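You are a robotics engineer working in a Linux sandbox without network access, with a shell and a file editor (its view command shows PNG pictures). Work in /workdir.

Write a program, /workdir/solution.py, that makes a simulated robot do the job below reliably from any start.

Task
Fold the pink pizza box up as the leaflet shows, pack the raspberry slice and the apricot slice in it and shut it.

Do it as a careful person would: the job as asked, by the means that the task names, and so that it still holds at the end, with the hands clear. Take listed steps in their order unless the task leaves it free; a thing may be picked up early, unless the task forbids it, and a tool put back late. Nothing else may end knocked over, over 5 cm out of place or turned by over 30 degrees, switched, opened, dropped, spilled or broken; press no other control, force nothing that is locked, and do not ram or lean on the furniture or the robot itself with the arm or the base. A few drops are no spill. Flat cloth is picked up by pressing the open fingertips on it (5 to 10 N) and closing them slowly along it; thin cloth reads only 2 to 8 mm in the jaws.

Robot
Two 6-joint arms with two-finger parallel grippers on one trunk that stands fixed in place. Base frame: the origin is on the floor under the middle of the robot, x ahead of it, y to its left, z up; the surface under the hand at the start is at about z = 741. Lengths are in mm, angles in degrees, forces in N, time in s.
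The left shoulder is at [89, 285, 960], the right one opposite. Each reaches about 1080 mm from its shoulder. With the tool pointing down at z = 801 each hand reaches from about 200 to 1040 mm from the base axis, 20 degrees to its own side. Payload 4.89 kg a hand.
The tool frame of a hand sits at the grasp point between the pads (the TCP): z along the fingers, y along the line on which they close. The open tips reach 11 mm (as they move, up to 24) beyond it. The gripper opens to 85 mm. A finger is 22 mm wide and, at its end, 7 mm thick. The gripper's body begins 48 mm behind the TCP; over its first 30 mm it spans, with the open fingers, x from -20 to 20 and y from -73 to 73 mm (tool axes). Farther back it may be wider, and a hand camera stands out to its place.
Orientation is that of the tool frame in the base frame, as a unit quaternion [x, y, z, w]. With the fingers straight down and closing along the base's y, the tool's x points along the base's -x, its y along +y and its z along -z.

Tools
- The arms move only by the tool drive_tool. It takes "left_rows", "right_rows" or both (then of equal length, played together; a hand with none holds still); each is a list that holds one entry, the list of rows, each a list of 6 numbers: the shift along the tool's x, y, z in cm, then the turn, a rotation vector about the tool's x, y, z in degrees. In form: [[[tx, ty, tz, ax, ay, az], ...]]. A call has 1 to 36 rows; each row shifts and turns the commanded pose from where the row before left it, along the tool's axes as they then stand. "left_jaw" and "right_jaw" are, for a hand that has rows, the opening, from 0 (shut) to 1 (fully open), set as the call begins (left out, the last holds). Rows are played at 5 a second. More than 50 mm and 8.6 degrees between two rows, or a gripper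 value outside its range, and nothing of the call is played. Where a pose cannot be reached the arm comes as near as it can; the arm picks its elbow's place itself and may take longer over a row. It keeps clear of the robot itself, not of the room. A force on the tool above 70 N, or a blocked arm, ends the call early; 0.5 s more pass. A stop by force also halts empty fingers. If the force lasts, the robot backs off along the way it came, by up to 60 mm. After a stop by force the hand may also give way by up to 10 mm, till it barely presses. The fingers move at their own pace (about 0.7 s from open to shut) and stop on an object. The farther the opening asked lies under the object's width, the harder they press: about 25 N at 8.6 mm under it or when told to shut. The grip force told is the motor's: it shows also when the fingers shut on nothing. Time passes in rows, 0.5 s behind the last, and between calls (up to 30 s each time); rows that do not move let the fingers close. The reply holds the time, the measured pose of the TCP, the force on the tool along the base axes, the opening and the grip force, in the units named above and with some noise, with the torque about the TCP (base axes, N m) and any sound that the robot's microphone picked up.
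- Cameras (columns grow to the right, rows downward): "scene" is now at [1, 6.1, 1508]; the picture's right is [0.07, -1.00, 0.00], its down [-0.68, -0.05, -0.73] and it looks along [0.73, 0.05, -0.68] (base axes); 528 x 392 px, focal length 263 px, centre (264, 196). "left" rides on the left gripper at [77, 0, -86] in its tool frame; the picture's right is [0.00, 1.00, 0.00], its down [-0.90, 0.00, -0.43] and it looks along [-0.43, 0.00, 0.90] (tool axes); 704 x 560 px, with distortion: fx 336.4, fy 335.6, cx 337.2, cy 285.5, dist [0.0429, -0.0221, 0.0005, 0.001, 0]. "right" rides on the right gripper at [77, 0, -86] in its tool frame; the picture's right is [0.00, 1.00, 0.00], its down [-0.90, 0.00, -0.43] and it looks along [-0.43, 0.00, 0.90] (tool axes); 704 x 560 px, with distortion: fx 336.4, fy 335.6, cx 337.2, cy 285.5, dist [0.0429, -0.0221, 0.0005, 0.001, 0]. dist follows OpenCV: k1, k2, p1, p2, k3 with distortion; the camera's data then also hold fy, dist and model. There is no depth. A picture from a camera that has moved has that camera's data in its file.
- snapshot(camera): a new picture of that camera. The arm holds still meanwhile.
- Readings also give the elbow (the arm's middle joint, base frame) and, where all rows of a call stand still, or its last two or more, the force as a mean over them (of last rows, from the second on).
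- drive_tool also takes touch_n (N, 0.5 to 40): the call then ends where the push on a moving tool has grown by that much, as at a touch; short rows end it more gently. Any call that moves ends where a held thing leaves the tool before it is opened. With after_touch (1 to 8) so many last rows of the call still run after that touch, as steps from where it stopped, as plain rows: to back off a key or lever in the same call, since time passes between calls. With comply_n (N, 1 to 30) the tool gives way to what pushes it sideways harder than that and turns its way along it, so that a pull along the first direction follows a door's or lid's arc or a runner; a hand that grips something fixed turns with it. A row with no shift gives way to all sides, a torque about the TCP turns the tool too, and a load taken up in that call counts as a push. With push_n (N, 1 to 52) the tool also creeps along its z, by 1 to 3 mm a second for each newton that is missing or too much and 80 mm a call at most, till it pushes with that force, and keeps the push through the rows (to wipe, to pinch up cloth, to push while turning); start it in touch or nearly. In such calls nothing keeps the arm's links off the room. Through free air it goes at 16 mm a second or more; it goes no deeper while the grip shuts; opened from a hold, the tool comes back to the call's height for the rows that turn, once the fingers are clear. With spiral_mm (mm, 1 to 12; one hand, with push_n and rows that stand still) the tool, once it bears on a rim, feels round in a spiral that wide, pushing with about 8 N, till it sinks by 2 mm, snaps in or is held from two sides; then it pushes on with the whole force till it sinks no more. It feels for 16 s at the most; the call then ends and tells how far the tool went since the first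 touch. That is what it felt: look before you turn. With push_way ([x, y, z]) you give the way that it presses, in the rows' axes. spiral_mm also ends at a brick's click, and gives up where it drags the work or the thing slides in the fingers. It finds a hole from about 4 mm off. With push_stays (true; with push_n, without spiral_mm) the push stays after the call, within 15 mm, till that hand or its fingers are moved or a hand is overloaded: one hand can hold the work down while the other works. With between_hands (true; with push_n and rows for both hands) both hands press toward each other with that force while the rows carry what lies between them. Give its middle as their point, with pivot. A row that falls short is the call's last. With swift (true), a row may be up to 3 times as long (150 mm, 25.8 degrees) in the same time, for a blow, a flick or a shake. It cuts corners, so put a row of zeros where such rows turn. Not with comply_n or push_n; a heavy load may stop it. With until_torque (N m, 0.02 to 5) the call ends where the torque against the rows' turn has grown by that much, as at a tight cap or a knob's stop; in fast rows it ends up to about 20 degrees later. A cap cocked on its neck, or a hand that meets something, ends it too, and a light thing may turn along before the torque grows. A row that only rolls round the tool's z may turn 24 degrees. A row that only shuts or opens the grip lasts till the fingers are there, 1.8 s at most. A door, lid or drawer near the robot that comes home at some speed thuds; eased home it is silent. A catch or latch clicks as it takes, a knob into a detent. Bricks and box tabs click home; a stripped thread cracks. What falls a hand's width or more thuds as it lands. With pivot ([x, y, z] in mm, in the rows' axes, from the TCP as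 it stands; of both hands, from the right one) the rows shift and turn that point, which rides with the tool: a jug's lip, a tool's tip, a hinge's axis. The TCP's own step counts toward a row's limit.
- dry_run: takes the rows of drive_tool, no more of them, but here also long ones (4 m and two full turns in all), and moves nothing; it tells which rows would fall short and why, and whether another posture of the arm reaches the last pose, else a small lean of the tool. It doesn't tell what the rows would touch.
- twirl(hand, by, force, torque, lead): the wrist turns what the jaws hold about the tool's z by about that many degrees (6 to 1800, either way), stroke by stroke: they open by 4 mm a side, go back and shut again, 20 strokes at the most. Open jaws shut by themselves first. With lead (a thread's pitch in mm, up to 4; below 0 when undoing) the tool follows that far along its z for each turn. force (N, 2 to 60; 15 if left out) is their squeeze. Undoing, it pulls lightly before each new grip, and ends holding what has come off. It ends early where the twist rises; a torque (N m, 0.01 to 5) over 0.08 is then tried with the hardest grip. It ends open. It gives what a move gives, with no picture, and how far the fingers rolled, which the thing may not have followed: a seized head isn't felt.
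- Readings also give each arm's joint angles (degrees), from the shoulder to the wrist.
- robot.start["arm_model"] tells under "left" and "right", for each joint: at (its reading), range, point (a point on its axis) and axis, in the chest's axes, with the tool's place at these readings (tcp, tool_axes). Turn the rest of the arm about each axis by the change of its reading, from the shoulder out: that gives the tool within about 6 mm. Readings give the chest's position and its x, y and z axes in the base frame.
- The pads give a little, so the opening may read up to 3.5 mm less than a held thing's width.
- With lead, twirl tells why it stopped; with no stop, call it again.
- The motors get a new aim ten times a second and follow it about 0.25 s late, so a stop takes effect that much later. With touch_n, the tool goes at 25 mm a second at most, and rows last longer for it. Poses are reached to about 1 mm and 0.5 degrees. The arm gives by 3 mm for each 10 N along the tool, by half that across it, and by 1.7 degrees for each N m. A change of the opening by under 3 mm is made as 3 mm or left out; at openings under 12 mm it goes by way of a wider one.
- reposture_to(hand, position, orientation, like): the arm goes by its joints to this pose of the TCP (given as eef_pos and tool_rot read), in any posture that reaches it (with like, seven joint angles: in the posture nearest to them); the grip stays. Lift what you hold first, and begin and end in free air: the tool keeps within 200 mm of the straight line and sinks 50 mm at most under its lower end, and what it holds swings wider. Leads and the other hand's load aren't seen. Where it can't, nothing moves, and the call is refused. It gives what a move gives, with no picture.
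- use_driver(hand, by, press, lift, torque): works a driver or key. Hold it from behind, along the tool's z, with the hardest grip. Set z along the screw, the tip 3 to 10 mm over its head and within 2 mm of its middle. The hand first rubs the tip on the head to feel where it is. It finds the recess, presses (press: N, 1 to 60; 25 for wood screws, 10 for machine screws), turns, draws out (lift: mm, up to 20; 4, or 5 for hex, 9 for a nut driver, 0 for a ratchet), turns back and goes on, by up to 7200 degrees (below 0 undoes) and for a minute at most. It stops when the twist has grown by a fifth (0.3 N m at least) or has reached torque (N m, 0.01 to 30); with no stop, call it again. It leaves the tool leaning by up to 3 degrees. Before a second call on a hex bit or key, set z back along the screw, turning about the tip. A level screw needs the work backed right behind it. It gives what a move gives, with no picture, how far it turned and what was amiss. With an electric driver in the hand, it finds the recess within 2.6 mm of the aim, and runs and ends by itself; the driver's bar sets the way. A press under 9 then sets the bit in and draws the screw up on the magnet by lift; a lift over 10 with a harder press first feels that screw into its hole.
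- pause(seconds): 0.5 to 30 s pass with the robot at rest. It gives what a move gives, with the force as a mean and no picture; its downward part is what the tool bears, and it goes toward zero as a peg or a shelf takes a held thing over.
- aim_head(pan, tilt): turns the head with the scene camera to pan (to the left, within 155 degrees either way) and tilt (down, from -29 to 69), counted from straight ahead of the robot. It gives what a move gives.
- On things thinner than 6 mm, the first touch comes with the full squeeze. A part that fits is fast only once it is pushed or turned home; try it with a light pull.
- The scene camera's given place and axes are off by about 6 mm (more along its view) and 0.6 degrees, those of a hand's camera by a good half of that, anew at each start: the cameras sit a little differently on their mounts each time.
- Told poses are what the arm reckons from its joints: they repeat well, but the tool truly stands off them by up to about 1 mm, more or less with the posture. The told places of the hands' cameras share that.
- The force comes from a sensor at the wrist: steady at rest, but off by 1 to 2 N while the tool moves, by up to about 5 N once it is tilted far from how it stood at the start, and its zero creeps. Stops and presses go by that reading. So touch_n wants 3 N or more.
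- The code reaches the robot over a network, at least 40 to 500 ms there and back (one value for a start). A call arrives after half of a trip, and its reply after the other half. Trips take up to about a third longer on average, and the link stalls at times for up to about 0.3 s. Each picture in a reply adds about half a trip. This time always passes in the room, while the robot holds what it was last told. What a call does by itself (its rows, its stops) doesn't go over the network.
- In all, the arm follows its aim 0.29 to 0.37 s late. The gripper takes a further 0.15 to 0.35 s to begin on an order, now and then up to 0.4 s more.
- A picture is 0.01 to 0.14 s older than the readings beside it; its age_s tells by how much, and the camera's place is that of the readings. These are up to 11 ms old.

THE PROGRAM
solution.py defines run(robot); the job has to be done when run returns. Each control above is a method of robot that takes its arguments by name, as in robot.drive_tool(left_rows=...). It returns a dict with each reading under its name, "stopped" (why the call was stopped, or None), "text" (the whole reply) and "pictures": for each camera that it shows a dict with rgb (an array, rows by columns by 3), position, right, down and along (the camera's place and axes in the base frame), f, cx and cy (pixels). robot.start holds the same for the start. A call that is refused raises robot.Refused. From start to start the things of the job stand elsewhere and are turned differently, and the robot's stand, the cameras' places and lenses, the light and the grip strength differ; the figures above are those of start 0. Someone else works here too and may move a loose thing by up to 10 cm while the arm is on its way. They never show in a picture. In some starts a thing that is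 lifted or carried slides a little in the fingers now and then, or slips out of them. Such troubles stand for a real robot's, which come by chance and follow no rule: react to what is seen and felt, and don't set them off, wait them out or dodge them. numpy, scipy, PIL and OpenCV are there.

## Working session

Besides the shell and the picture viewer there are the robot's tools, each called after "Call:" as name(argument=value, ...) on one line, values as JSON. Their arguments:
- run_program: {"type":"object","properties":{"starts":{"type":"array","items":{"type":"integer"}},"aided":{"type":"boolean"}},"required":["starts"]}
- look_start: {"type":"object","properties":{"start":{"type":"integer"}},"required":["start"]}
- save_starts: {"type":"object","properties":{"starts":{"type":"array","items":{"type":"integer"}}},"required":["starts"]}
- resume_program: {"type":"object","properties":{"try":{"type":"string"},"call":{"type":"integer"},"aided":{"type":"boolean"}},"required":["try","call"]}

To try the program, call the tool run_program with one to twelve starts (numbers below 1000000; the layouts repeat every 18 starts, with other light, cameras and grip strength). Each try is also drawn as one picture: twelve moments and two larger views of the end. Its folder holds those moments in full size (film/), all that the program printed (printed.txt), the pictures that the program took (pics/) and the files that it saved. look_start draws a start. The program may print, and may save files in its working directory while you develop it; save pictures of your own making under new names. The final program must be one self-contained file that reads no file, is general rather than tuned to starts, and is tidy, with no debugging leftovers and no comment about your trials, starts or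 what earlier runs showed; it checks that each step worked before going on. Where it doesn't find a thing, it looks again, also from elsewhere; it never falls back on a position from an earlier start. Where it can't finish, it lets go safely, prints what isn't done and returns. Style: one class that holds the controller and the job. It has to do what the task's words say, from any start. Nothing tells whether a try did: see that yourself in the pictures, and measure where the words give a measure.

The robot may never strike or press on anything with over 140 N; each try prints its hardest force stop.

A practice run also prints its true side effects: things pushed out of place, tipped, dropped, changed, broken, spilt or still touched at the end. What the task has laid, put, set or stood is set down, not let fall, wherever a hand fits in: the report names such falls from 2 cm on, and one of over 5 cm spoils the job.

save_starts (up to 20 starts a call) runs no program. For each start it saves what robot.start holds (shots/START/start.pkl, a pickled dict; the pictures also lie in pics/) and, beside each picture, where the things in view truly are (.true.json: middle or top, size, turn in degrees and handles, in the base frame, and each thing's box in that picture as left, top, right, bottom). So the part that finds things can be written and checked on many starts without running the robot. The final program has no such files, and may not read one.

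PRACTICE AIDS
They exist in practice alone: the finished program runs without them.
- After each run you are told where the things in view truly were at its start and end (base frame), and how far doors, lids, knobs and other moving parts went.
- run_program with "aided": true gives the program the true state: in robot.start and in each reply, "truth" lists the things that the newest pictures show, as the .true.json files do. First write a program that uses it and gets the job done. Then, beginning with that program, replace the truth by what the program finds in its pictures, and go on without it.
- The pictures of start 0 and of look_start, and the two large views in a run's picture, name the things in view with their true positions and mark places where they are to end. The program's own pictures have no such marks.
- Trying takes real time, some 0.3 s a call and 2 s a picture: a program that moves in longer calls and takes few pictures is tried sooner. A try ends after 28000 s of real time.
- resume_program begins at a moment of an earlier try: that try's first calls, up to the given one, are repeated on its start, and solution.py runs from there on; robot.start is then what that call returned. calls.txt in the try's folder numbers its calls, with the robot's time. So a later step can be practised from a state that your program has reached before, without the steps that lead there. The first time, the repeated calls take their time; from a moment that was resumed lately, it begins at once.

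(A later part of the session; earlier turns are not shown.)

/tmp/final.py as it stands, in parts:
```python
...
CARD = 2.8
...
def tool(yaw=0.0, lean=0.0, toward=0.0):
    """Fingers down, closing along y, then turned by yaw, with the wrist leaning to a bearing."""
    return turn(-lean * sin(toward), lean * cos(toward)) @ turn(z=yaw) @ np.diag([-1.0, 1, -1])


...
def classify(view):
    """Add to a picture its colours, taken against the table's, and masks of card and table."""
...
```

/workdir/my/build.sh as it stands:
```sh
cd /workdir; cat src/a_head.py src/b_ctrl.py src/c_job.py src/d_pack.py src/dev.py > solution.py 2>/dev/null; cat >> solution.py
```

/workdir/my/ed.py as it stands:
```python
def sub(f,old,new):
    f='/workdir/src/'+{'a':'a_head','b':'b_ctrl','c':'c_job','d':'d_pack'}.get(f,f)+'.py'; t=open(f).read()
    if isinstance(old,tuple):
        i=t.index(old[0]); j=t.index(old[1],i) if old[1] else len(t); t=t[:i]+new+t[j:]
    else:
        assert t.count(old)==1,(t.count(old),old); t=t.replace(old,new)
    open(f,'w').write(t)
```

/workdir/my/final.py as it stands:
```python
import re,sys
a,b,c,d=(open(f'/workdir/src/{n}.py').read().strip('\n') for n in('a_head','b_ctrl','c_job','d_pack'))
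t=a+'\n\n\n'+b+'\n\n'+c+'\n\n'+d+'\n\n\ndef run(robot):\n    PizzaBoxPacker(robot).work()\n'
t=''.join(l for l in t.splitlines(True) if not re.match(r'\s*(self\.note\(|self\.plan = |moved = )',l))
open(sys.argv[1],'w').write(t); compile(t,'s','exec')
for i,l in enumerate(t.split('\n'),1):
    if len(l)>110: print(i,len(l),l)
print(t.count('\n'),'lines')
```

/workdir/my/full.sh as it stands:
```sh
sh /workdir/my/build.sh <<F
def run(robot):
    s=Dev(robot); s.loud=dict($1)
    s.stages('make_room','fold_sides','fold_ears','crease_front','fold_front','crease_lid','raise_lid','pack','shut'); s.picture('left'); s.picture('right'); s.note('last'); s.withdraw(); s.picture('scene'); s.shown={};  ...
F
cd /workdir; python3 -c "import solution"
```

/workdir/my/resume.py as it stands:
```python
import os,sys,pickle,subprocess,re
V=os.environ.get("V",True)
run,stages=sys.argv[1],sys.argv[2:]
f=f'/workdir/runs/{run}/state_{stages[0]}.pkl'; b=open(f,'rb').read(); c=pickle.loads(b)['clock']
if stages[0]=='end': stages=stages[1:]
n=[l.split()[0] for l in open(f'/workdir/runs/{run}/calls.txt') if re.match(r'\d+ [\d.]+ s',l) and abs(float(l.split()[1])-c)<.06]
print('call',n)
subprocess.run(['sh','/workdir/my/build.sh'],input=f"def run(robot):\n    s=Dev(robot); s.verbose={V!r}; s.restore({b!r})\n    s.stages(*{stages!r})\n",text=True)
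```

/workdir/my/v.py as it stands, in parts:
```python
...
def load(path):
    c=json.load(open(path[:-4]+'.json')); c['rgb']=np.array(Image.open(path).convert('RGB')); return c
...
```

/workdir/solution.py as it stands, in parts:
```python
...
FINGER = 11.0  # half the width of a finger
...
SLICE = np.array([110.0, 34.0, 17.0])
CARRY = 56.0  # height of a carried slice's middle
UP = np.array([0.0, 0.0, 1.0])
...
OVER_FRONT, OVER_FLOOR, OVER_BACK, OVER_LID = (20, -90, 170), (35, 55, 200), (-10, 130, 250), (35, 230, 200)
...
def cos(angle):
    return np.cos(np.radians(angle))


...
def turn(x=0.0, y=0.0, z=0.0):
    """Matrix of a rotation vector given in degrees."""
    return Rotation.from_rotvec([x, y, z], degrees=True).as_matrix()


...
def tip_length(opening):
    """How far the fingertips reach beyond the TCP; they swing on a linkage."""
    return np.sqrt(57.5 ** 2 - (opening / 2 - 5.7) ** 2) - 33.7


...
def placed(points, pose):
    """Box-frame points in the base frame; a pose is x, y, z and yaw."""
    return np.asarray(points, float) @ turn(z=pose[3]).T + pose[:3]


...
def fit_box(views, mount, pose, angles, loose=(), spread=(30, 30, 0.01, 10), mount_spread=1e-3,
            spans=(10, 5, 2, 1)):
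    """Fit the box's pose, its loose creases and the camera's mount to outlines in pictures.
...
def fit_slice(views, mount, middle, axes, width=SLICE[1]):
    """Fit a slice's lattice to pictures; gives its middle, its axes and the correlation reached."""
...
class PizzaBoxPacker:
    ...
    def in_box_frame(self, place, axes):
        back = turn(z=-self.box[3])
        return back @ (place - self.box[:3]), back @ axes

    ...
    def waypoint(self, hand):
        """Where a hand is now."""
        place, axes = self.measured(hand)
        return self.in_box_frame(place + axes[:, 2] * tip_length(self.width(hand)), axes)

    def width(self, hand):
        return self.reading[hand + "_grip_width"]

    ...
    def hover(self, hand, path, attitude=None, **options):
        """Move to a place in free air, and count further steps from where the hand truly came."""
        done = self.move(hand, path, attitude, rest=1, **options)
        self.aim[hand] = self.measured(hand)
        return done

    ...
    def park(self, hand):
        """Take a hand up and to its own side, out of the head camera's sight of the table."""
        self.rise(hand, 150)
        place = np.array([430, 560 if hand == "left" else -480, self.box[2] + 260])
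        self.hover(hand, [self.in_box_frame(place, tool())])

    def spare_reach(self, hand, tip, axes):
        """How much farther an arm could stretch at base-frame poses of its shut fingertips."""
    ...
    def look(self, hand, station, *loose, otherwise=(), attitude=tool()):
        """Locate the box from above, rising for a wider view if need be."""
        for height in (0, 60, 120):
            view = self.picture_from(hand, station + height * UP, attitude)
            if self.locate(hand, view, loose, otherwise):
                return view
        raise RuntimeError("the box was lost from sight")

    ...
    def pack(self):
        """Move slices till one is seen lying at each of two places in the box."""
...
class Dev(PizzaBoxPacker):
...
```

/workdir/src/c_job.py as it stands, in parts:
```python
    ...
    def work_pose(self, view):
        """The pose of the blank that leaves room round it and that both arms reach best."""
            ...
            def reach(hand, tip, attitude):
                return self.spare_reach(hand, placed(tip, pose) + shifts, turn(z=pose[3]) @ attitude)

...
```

View /tmp/s.png

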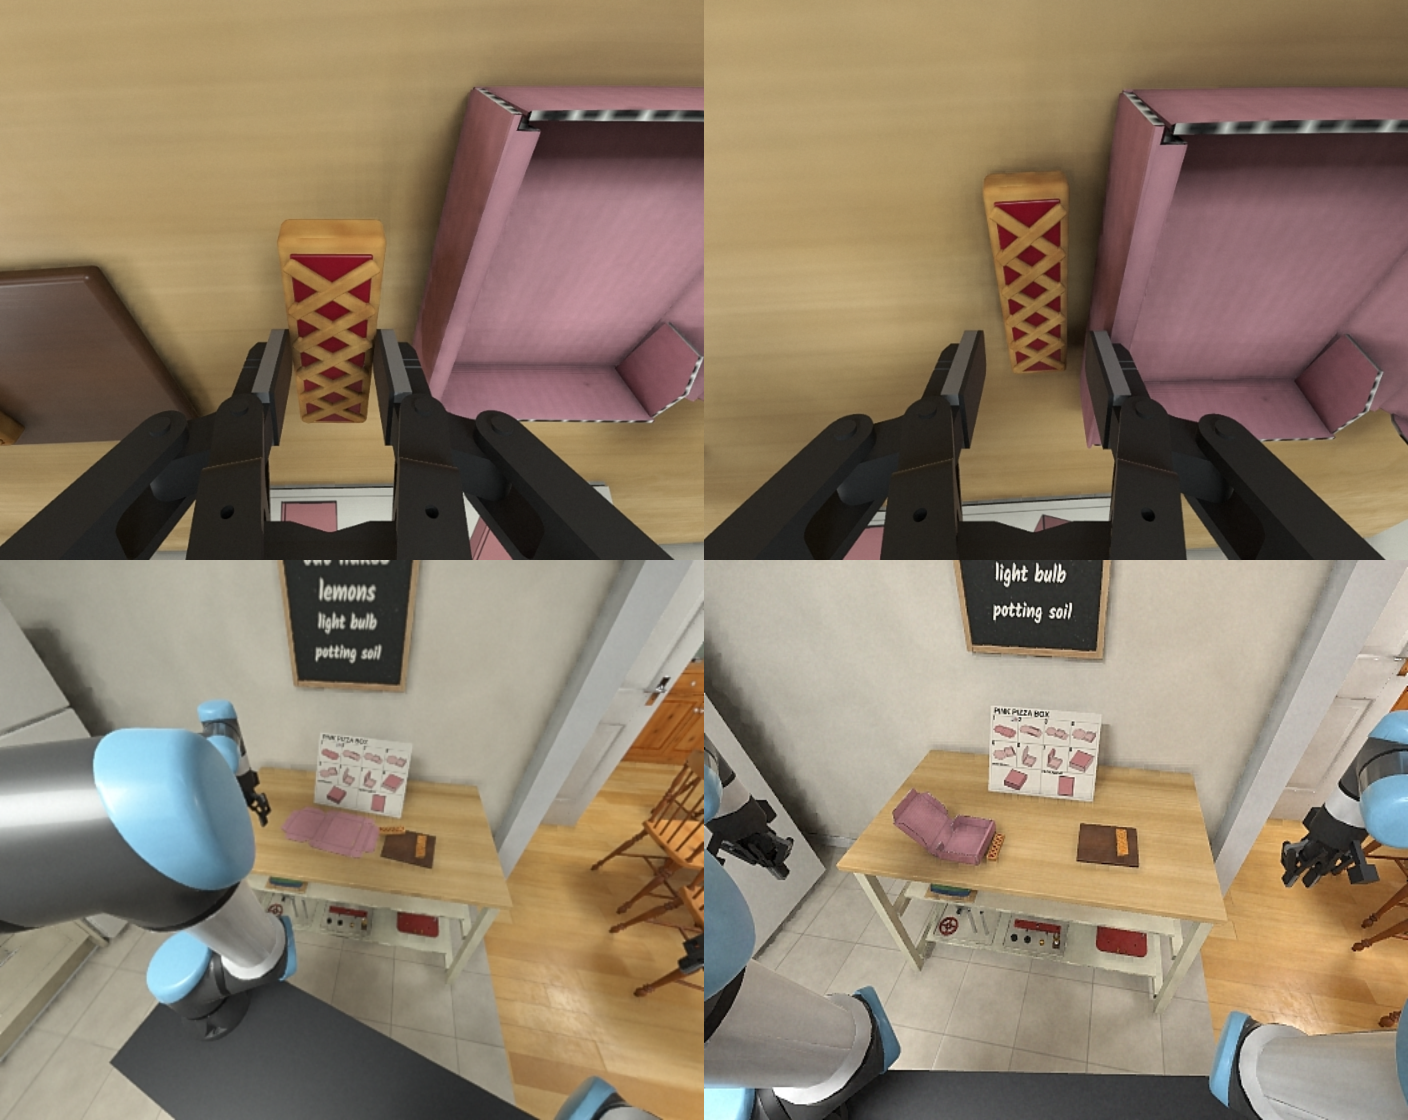

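```bash
cd /workdir/my; cat > e.py <<'E'
from ed import sub
sub('a','CARRY = 56.0','CARRY = 60.0')
sub('d',('    def put(self','    def pack('),'''    def unmoved(self, hand):
        """Whether a hand's camera sees the box where it was last found."""
        _, pose, _, share = fit_box([self.picture(hand)], self.mount[hand], self.box, self.angles)
        self.note("unmoved", share, pose - self.box)
        return share > 0.6 and abs(pose - self.box).max() < 3.5

    def put(self, hand, place, grip):
        """Carry the held slice just over the front wall and set it down on the box's floor."""
        def carry(middle, step=20):
            return self.hover(hand, [middle + level], grip, step=step, carrying=True)

        level = (FINGER * abs(grip[2, 0]) - 5.5) * UP
        before, over = np.array([0, -120, CARRY]), np.array([*place[:2], CARRY])
        if not carry(before):
            return
        *pose, match = fit_slice([self.picture(hand)], self.mount[hand], placed(before, self.box),
                                 turn(z=self.box[3]), self.width(hand))
        (middle, axes), (tip, attitude) = self.in_box_frame(*pose), self.waypoint(hand)
        self.note("held", match, middle, Rotation.from_matrix(axes).as_euler("ZYX", degrees=True), self.reading[hand + "_gripper_force"])
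        if match > 0.7:  # allow for how the slice hangs between the fingers
            droop = SLICE[0] / 2 * abs(axes[2, 0]) + CARRY - middle[2]
            if np.linalg.norm(middle - before) > 4 or axes[0, 0] < cos(4):
                level, grip = (tip - middle) @ axes, axes.T @ attitude
                slant = self.slant(hand, (before + level, grip), (over + level, grip))
                grip, droop = slant @ grip, SLICE[0] / 2 * abs(slant[2, 0]) + 2
            before[2] = over[2] = CARRY + max(droop, 0)
        for _ in range(4):
            for stop in (before, over):
                if not carry(stop):
                    return
                if not self.unmoved(hand):
                    break
            else:
                carry(place, step=6)
                self.note("put", self.force(hand), self.reading[hand + "_gripper_force"])
                return
            if not carry(before):
                return
            self.look("left", OVER_BACK)
            if hand == "right":
                self.park("left")
        raise RuntimeError("the box does not stay where it was seen")

''')
E
python3 e.py; cd ..; sh my/full.sh ""; cat > my/mock.py <<'E'
import sys,traceback,re,glob,pickle
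sys.path.insert(0,'/workdir')
import solution as S
from solution import *
class R: start=pickle.load(open('/workdir/shots/16/start.pkl','rb')); Refused=KeyError
S.gauge_ear=lambda *a:88
class M(PizzaBoxPacker):
    def __init__(s,box):
        super().__init__(R); s.reading=dict(R.start); s.box=np.array(box,float); s.k=0; s.low={}; s.sl={}; s.p=set()
    def note(s,*a,**k): pass
    def who(s): return '>'.join(f.name for f in traceback.extract_stack() if f.filename.endswith('solution.py') and f.name not in('hover','rise','stance','astride','picture_from'))
    def move(s,hand,path,attitude=None,jaw=None,**k):
        if jaw is not None: s.opening[hand]=jaw
        s.reading[hand+'_grip_width']=s.opening[hand]
        (s.p.add if 'push_n' in k else s.p.discard)(hand)
        for t,a in (path if attitude is None else [(p,attitude) for p in path]):
            A=turn(z=s.box[3])@a; P=placed(t,s.box)-A[:,2]*tip_length(s.opening[hand])
            sp=s.spare_reach(hand,P+A[:,2]*23.5,A)
            if sp<6: w=hand[0]+':'+s.who(); s.low[w]=min(s.low.get(w,99),round(float(sp)))
            s.reading[hand+'_eef_pos']=P; s.reading[hand+'_tool_rot']=Rotation.from_matrix(A).as_quat()
        return True
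    def slant(s,hand,*w):
        r=super().slant(hand,*w); a=round(np.degrees(np.arccos(r[0,0])))
        if a: s.sl[hand[0]+':'+s.who()]=a
        return r
    def holds(s,h): return True
    def force(s,h): s.k+=1; return np.array([9*(s.k%2),0,44*(h in s.p)])
    def feel(s,hand,start,way,attitude,depths,force=0): s.move(hand,[start+way*4],attitude); return start+way*4
    def picture(s,c): return None
    def slide(s,*a): s.sl['SLIDE']=1; s.box=np.array([614,343.5,s.box[2],4.7])
    def locate(s,hand,view,loose=(),otherwise=()):
        for n in loose: s.angles[n]={'front':22,'back':16 if s.angles['back']==0 else 42,'flap':45}.get(n,92 if n!='lid' or s.angles['lid']>50 else 11)
        return True
def trial(box):
    m=M(box); err=''
    try:
        for st in 'fold_sides fold_ears crease_front fold_front crease_lid raise_lid shut'.split(): getattr(m,st)()
    except RuntimeError as e: err='ERR '+'>'.join(f.name for f in traceback.extract_tb(e.__traceback__))
    print(box,err,m.sl,m.low)
if __name__=='__main__':
    for b in eval(sys.argv[1]): trial(b)
E
python3 my/mock.py "[(651,411,741.6,11),(650,420,742,18.2),(727,266,745,30)]"
```

```text
(651, 411, 741.6, 11) ERR trial>fold_ears>hold_down>slant>slant {'r:fold_sides>hold_down': 2} {}
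(650, 420, 742, 18.2)  {'r:fold_sides>hold_down': 10, 'r:fold_ears>hold_down': 10, 'r:fold_front>roll_front': 30, 'r:fold_front>pinch_front': 30, 'r:fold_front': 30, 'SLIDE': 1, 'r:crease_lid>hold_down': 24, 'r:shut>lower_lid': 4} {}
(727, 266, 745, 30)  {'r:fold_sides>hold_down': 6, 'r:crease_front>hold_down': 4, 'r:fold_front>roll_front': 10, 'r:fold_front>pinch_front': 10, 'r:fold_front': 10, 'r:crease_lid>hold_down': 16, 'r:raise_lid>hold_down': 6, 'r:shut>lower_lid>hold_down': 8, 'r:shut>lower_lid': 10} {}
```

```bash
cd /workdir/my; python3 - <<'E'
from mock import *
for b in [(651,411,741.6,11),(650,420,742,18.2),(651,411,741.6,5),(660,425,750,10),(727,266,745,30),(740,280,745,36)]:
    m=M(b); f=lambda t,a: round(float(m.spare_reach('right',placed(t,m.box),turn(z=m.box[3])@a)))
    print(b,[[f((-15,20,z),turn(y=-a)@tool(0,35,180)) for a in(0,10,20,30)] for z in(3,100)],'|',[[f((-15,20,z),tool(0,l,-165)) for l in(35,45)] for z in(3,100)],'| ear',[f((133,-82,65),turn(y=-a)@tool(0,28,-90)) for a in(20,30,40)])
E
```

```text
(651, 411, 741.6, 11) [[-7, 4, 4, -7], [-8, 8, 15, 9]] | [[16, 31], [16, 36]] | ear [-21, 2, 19]
(650, 420, 742, 18.2) [[0, 13, 16, 6], [0, 18, 26, 23]] | [[20, 37], [20, 43]] | ear [-51, -26, -7]
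(651, 411, 741.6, 5) [[-20, -11, -12, -24], [-21, -7, -2, -9]] | [[5, 18], [5, 24]] | ear [-1, 19, 34]
(660, 425, 750, 10) [[-26, -14, -13, -24], [-27, -11, -4, -9]] | [[-2, 13], [-3, 18]] | ear [-34, -11, 5]
(727, 266, 745, 30) [[104, 122, 129, 124], [105, 129, 142, 144]] | [[112, 132], [113, 139]] | ear [-55, -23, 0]
(740, 280, 745, 36) [[92, 111, 119, 115], [92, 117, 132, 134]] | [[96, 116], [96, 122]] | ear [-94, -62, -37]
```

```bash
cd /workdir/my; python3 - <<'E'
from ed import sub
sub('c','(-15, 20, CARD), tool(0, 35, 180)','(-15, 10, CARD), tool(15, 42, -165)')
E
cd ..; sh my/full.sh ""; cd my; python3 mock.py "[(x,y,z,a) for x,y,z in((640,400,735),(660,425,750),(665,435,735)) for a in (0,6,12,20,26)]+[(740,285,735,36),(745,290,750,24)]" | sed -E "s/\{'r[^}]*\}/../"; grep -h goal ../runs/04[0-4]*/log.txt | sed -E 's/.*goal//; s/\|.*//' | sort -k2 -n | awk '$2>205' | cut -c1-80
```

```text
(640, 400, 735, 0)  .. {}
(640, 400, 735, 6)  .. {}
(640, 400, 735, 12)  .. {}
(640, 400, 735, 20)  .. {}
(640, 400, 735, 26)  .. {}
(660, 425, 750, 0) ERR trial>fold_ears>hold_down>slant>slant .. {}
(660, 425, 750, 6) ERR trial>fold_front>roll_front>stance>slant>slant .. {}
(660, 425, 750, 12)  .. {}
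(660, 425, 750, 20)  .. {}
(660, 425, 750, 26)  .. {}
(665, 435, 735, 0) ERR trial>fold_ears>hold_down>slant>slant .. {}
(665, 435, 735, 6) ERR trial>fold_ears>hold_down>slant>slant .. {}
(665, 435, 735, 12) ERR trial>fold_ears>hold_down>slant>slant .. {}
(665, 435, 735, 20)  .. {}
(665, 435, 735, 26)  .. {}
(740, 285, 735, 36)  .. {}
(745, 290, 750, 24)  .. {}
 [745.8 209.3 746.9 4.5] [[41.2 42.7 14.4] 7.2] 
 [740.8 209.7 734.4 7.5] [[35.1 48.4 17.2] 5.8] 
 [733.4 217.4 743.1 -4.9] [[80.4 31.4 22.9] 16.3] 
 [739.2 217.5 741.1 -4.6] [[74.7 27.7 18.6] 20] 
 [722.9 219.3 731.3 3.5] [[59.7 47.6 26.5] 20.6] 
 [723.3 224.6 748.1 3.6] [[55.8 45 21.3] 21] 
 [728.4 226.8 743.2 11.1] [[36.3 50.2 13] 5.1] 
 [728.5 226.8 743.3 11.1] [[36.2 50.1 12.9] 5.1] 
 [715.4 228.4 732 -16.3] [[96.1 17.1 33.9] 17.5] 
 [722.7 229.8 747.9 5.1] [[49.6 43.8 17.6] 7.6] 
 [723.9 233.1 748.9 -0.9] [[66.2 32.1 17.1] 5.6] 
 [706.2 235.7 739.8 -15.8] [[106.6 19 34.7] 5.8] 
 [750.7 246 739.1 -5.7] [[53.2 -3.2 -8.6] 4] 
 [746.9 246.8 731.7 -2.6] [[48.4 2.4 -7.1] 2.7] 
 [696.5 252.8 737.2 7.6] [[80.9 45.2 20.4] 5.6] 
 [696.3 253.7 749.3 4.5] [[83.8 41.5 20.4] 5.8] 
 [726.1 268.7 736.9 34.4] [[36.6 45.5 -27.3] 7.4] 
 [726.1 268.7 737.1 34.4] [[36.7 45.5 -27.3] 7.4] 
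 [726 273.7 746.7 31.4] [[37.5 39.7 -29.5] 5.7] 
 [614.1 343.5 741.2 4.7] [[192.8 13.6 7.3] -5.6]  
 [649.8 408.3 741.6 12.1] [[161.6 -50.1 -69.5] 6] 
 [649.7 419.9 742.1 18.2] [[153.8 -52.1 -82] 5.4] 
```

```bash
cd /workdir/my; python3 - <<'E'
from ed import sub
sub('c','''            upright = reach("right", (0, -35, 15), tool())
''','''            upright = reach("right", (0, -35, 15), tool())
            slanted = reach("right", (0, -35, 85), turn(y=-30) @ tool())
''')
sub('c','''                     + 0.7 * np.minimum(upright, 20) + 8''','''                     + 0.7 * np.minimum(upright, 20) + 5 * np.minimum(slanted, 20)
                     + 8''')
sub('c','(left, right, upright)]','(left, right, upright, slanted)]')
E
cd ..; sh my/full.sh ""; cd my; cat > t4.py <<'E'
from mock import *
for r in sys.argv[1:]:
    d=pickle.load(open(f'/workdir/runs/{r}/v007_scene.pkl','rb')); st=pickle.load(open(f'/workdir/runs/{r}/state_fold_sides.pkl','rb'))
    m=M(d['box']); m.mount=st['mount']; g=m.work_pose(classify(d['view'])); print(r,np.round(m.plan[0]),round(m.plan[1],1)); trial(g.round(1))
E
python3 t4.py 040_start16 044_start52 042_start21 044_start51
```

```text
040_start16 [167. -49. -68.  20.] 1.7
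[644.7 409.9 742.1  12.2]  {'r:fold_sides>hold_down': 2, 'r:fold_front>roll_front': 28, 'r:fold_front>pinch_front': 28, 'r:fold_front': 28, 'SLIDE': 1, 'r:crease_lid>hold_down': 24, 'r:shut>lower_lid': 6} {}
044_start52 [153. -46. -77.  20.] 4.0
[649.8 413.3 741.6  18.1]  {'r:fold_sides>hold_down': 8, 'r:fold_front>roll_front': 28, 'r:fold_front>pinch_front': 28, 'r:fold_front': 28, 'SLIDE': 1, 'r:crease_lid>hold_down': 24, 'r:shut>lower_lid': 4} {}
042_start21 [ 37.  40. -30.  88.] 5.7
[726.  273.7 746.7  31.4]  {'r:fold_sides>hold_down': 8, 'r:fold_ears>fold_ear': 2, 'r:crease_front>hold_down': 6, 'r:fold_front>roll_front': 12, 'r:fold_front>pinch_front': 12, 'r:fold_front': 12, 'r:crease_lid>hold_down': 16, 'r:raise_lid>hold_down': 8, 'r:shut>lower_lid>hold_down': 8, 'r:shut>lower_lid': 12} {}
044_start51 [53. -3. -9. 67.] 4.0
[750.7 246.  739.1  -5.7]  {'r:fold_ears>fold_ear': 2, 'r:fold_front>roll_front': 10, 'r:fold_front>pinch_front': 10, 'r:fold_front': 10, 'SLIDE': 1, 'r:crease_lid>hold_down': 26, 'r:shut>lower_lid': 4} {}
```

```bash
cd /workdir
python3 my/resume.py 044_start43 pack shut; cat >> solution.py <<'E'
_put=Dev.put; _k=[0]
def put(s,*a):
    _k[0]+=1
    if _k[0]==2: s.box=s.box+[20,-50,0,8]
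    return _put(s,*a)
Dev.put=put
E
```

```text
call ['269']
```

Call:
resume_program(try="044_start43", call=269, aided=true)

```text
start 43: the program ran to its end; ended at 722 s after 96 calls; force stops 0; side effects: none; picture: runs/045_start43/film.png
truly, at the start (base frame, mm): pink pizza box middle [823.0, 117.0, 735.0], turned -6.0 degrees; raspberry slice middle [828.0, -67.0, 754.0], turned 61.0 degrees; pink pizza box inside top [823.0, 119.0, 736.0], turned -6.0 degrees; apricot slice middle [786.0, -211.0, 754.0], turned -3.0 degrees; pink pizza box left back ear middle [732.0, 216.0, 735.0], turned to 0.0 degrees (shut 90.0, open 0.0); pink pizza box left side middle [722.0, 129.0, 735.0], turned to 0.0 degrees (shut 90.0, open 0.0); pink pizza box left lid wing middle [751.0, 301.0, 735.0], turned to 0.0 degrees (shut 90.0, open 0.0); pastry board middle [791.0, -166.0, 739.0], turned -96.0 degrees; pink pizza box left front ear middle [713.0, 39.0, 735.0], turned to 0.0 degrees (shut 90.0, open 0.0); pink pizza box back wall middle [833.0, 206.0, 735.0], turned to -0.0 degrees (shut 90.0, open 0.0); pink pizza box lid middle [842.0, 289.0, 735.0], turned to -0.0 degrees (shut 90.0, open 0.0); pink pizza box lid flap middle [851.0, 367.0, 735.0], turned to 0.0 degrees (shut 90.0, open 0.0); pink pizza box front wall middle [813.0, 29.0, 735.0], turned to -0.0 degrees (shut 90.0, open 0.0); pink pizza box wall top middle [810.0, 6.0, 735.0], turned to 0.0 degrees (shut 90.0, open 0.0); pink pizza box inner wall middle [808.0, -16.0, 735.0], turned to 0.0 degrees (shut 90.0, open 0.0)
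truly, at the end (base frame, mm): pink pizza box middle [765.0, 174.0, 735.0], turned -11.0 degrees; pink pizza box wall top middle [752.0, 109.0, 774.0], turned to 86.4 degrees (shut 90.0, open 0.0); pink pizza box front wall middle [752.0, 106.0, 754.0], turned to 89.2 degrees (shut 90.0, open 0.0); pink pizza box lid flap middle [754.0, 118.0, 759.0], turned to 86.1 degrees (shut 90.0, open 0.0); pink pizza box inner wall middle [753.0, 113.0, 755.0], turned to 92.6 degrees (shut 90.0, open 0.0); pink pizza box back wall middle [778.0, 243.0, 754.0], turned to 86.7 degrees (shut 90.0, open 0.0); pink pizza box lid middle [766.0, 181.0, 774.0], turned to 93.0 degrees (shut 90.0, open 0.0); pink pizza box right lid wing middle [841.0, 164.0, 760.0], turned to 89.7 degrees (shut 90.0, open 0.0); pink pizza box left back ear middle [719.0, 250.0, 755.0], turned to 89.2 degrees (shut 90.0, open 0.0); pink pizza box left lid wing middle [690.0, 193.0, 760.0], turned to 89.4 degrees (shut 90.0, open 0.0); pink pizza box right side middle [845.0, 159.0, 754.0], turned to 88.9 degrees (shut 90.0, open 0.0); pink pizza box left side middle [684.0, 190.0, 754.0], turned to 88.9 degrees (shut 90.0, open 0.0); pastry board middle [791.0, -166.0, 739.0], turned -96.0 degrees; box leaflet middle [1137.0, 63.0, 866.0], turned -98.0 degrees; folded green t-shirt middle [930.0, 430.0, 457.0], turned -95.0 degrees
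truly, parts that move: pink pizza box left back ear turns from 90 (shut) to 0 (open) degrees: 0 at the start, -78.9 to 150.1 on the way, 89.2 at the end; pink pizza box left side turns from 90 (shut) to 0 (open) degrees: 0 at the start, 0 to 160.9 on the way, 88.9 at the end; pink pizza box left lid wing turns from 90 (shut) to 0 (open) degrees: 0 at the start, 0 to 162.9 on the way, 89.4 at the end; pink pizza box left front ear turns from 90 (shut) to 0 (open) degrees: 0 at the start, -78.9 to 169 on the way, 89.5 at the end; pink pizza box back wall turns from 90 (shut) to 0 (open) degrees: -0 at the start, -0.3 to 90.7 on the way, 86.7 at the end; pink pizza box lid turns from 90 (shut) to 0 (open) degrees: -0 at the start, -1.4 to 93 on the way, 93 at the end; pink pizza box lid flap turns from 90 (shut) to 0 (open) degrees: 0 at the start, 0 to 102.9 on the way, 86.1 at the end; pink pizza box front wall turns from 90 (shut) to 0 (open) degrees: -0 at the start, -0.1 to 90.6 on the way, 89.2 at the end
```

```bash
cd /workdir; cut -c1-130 runs/045_start43/log.txt | grep -v -E "slices|down|rock"
```

```text
== pack 574.2
582.8 v1 look right 0.98 [-2.4 0.55 -0] [] | nS=88.5 fS=88.5 nB=83.7 fB=83.7 nF=89.5 fF=89.5 front=89.2 top=86.3 inner=92.6 back=4
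585.5  choice right 15  
592.8  close 0.94 [1.4 0.26 -1.9] [107.6 -229.1 21.2] [71.4 9 -4]  
603  grip 32.7 31.2 1.8 [-1.2 0.79 0.9]  
607.4  held 0.89 [-1.1 -119.4 60.9] [0.08 -0.3 0.87] 1.5  
608.6  unmoved 0.98 [-0.1 0.59 -0 -0]  
611.4  unmoved 0.98 [0.14 0.37 0 -0]  
614.6  put [-1.2 1.3 1.1] 1.6  
620.3 v8 look right 1 [0.26 0.08 -0.1] []  
623  choice right 0  
629.1  close 0.93 [-0.5 0.96 1.7] [93.8 -377.5 21.1] [7.5 1.5 -0.3]  
638.8  grip 32.7 33.6 0.8 [-0 0.2 0.7]  
643.6  grip 32 31.2 1.3 [-0.4 -0.1 0.8]  
648.2  held 0.94 [-1.5 -119.5 60.5] [-0.1 -0.3 0.24] 1.6 | OFF=[-21.8 48.8 -8.1]
649.5  unmoved 0 [0 0 0 0]  
654.1 v14 look left 1 [-19.1 49.2 -7.9] [] | OFF=[-0.3 0.53 -0.1]
661  unmoved 0.99 [-0.9 0.95 -0 0]  
663.1  unmoved 1 [-1.2 1.2 0 -0.2]  
666.1  put [-0.6 -0.3 2.5] 2.3  
671.7 v17 look right 0.98 [-1.3 0.12 0.04] [] | OFF=[1 0.65 -0.2]
== shut 671.7
678.8 v18 look left 0.95 [1.3 -1.1 -0.1] [39.5 10.6] | OFF=[-0.5 1.5 -0.1]
683.2 v19 look left 0.98 [0.38 0.78 0] [39.9 9.8] | nF=90.9 front=90.4
683.2  hold right [-0.2 0.66 -2.4] [0.18 -2 22.2]  
692.9  lid [0.37 0.17 2.9] | nB=90 fB=90 back=90.6 lid=59.3
695.1  left go [-0.3 0.86 2] | nF=89.5 front=89.2
702  flap [-0.3 -3.6 0.4] | OFF=[-1.3 -1.5 -0.1] nB=88.9 fB=88.9 back=84.2 lid=76 flap=99.5
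705.9  EVENT left stopped in row 3 (left hand): the held thing left the tool;  False True  
718  flush [0.18 -60.5 42.6] [-1.2 -0.7 5.5] | lid=93 flap=86.1
722.4 v20 look left 0.98 [-1 -3.2 -0.1] [92] | OFF=[-0.5 -0.1 -0]
== end 722.4
```

```bash
cd /workdir/my; python3 - <<'E'
from ed import sub
sub('d',('''        for _ in range(4):
            for stop''','    def pack('),'''        for stop in (before, over):
            if not carry(stop):
                return
            if not self.unmoved(hand):
                if not carry(before):
                    return
                self.look("left", OVER_BACK)
                if hand == "right":
                    self.park("left")
                if not (carry(before) and carry(over)):
                    return
                break
        carry(place, step=6)
        self.note("put", self.force(hand), self.reading[hand + "_gripper_force"])

''')
E
cd ..; python3 my/final.py solution.py; python3 -c "import solution"; grep -n -E "note|plan\b|truth|open\(|pickle" solution.py; cp -r src src_046; cp solution.py my/final_046.py
```

```text
1175 lines
```

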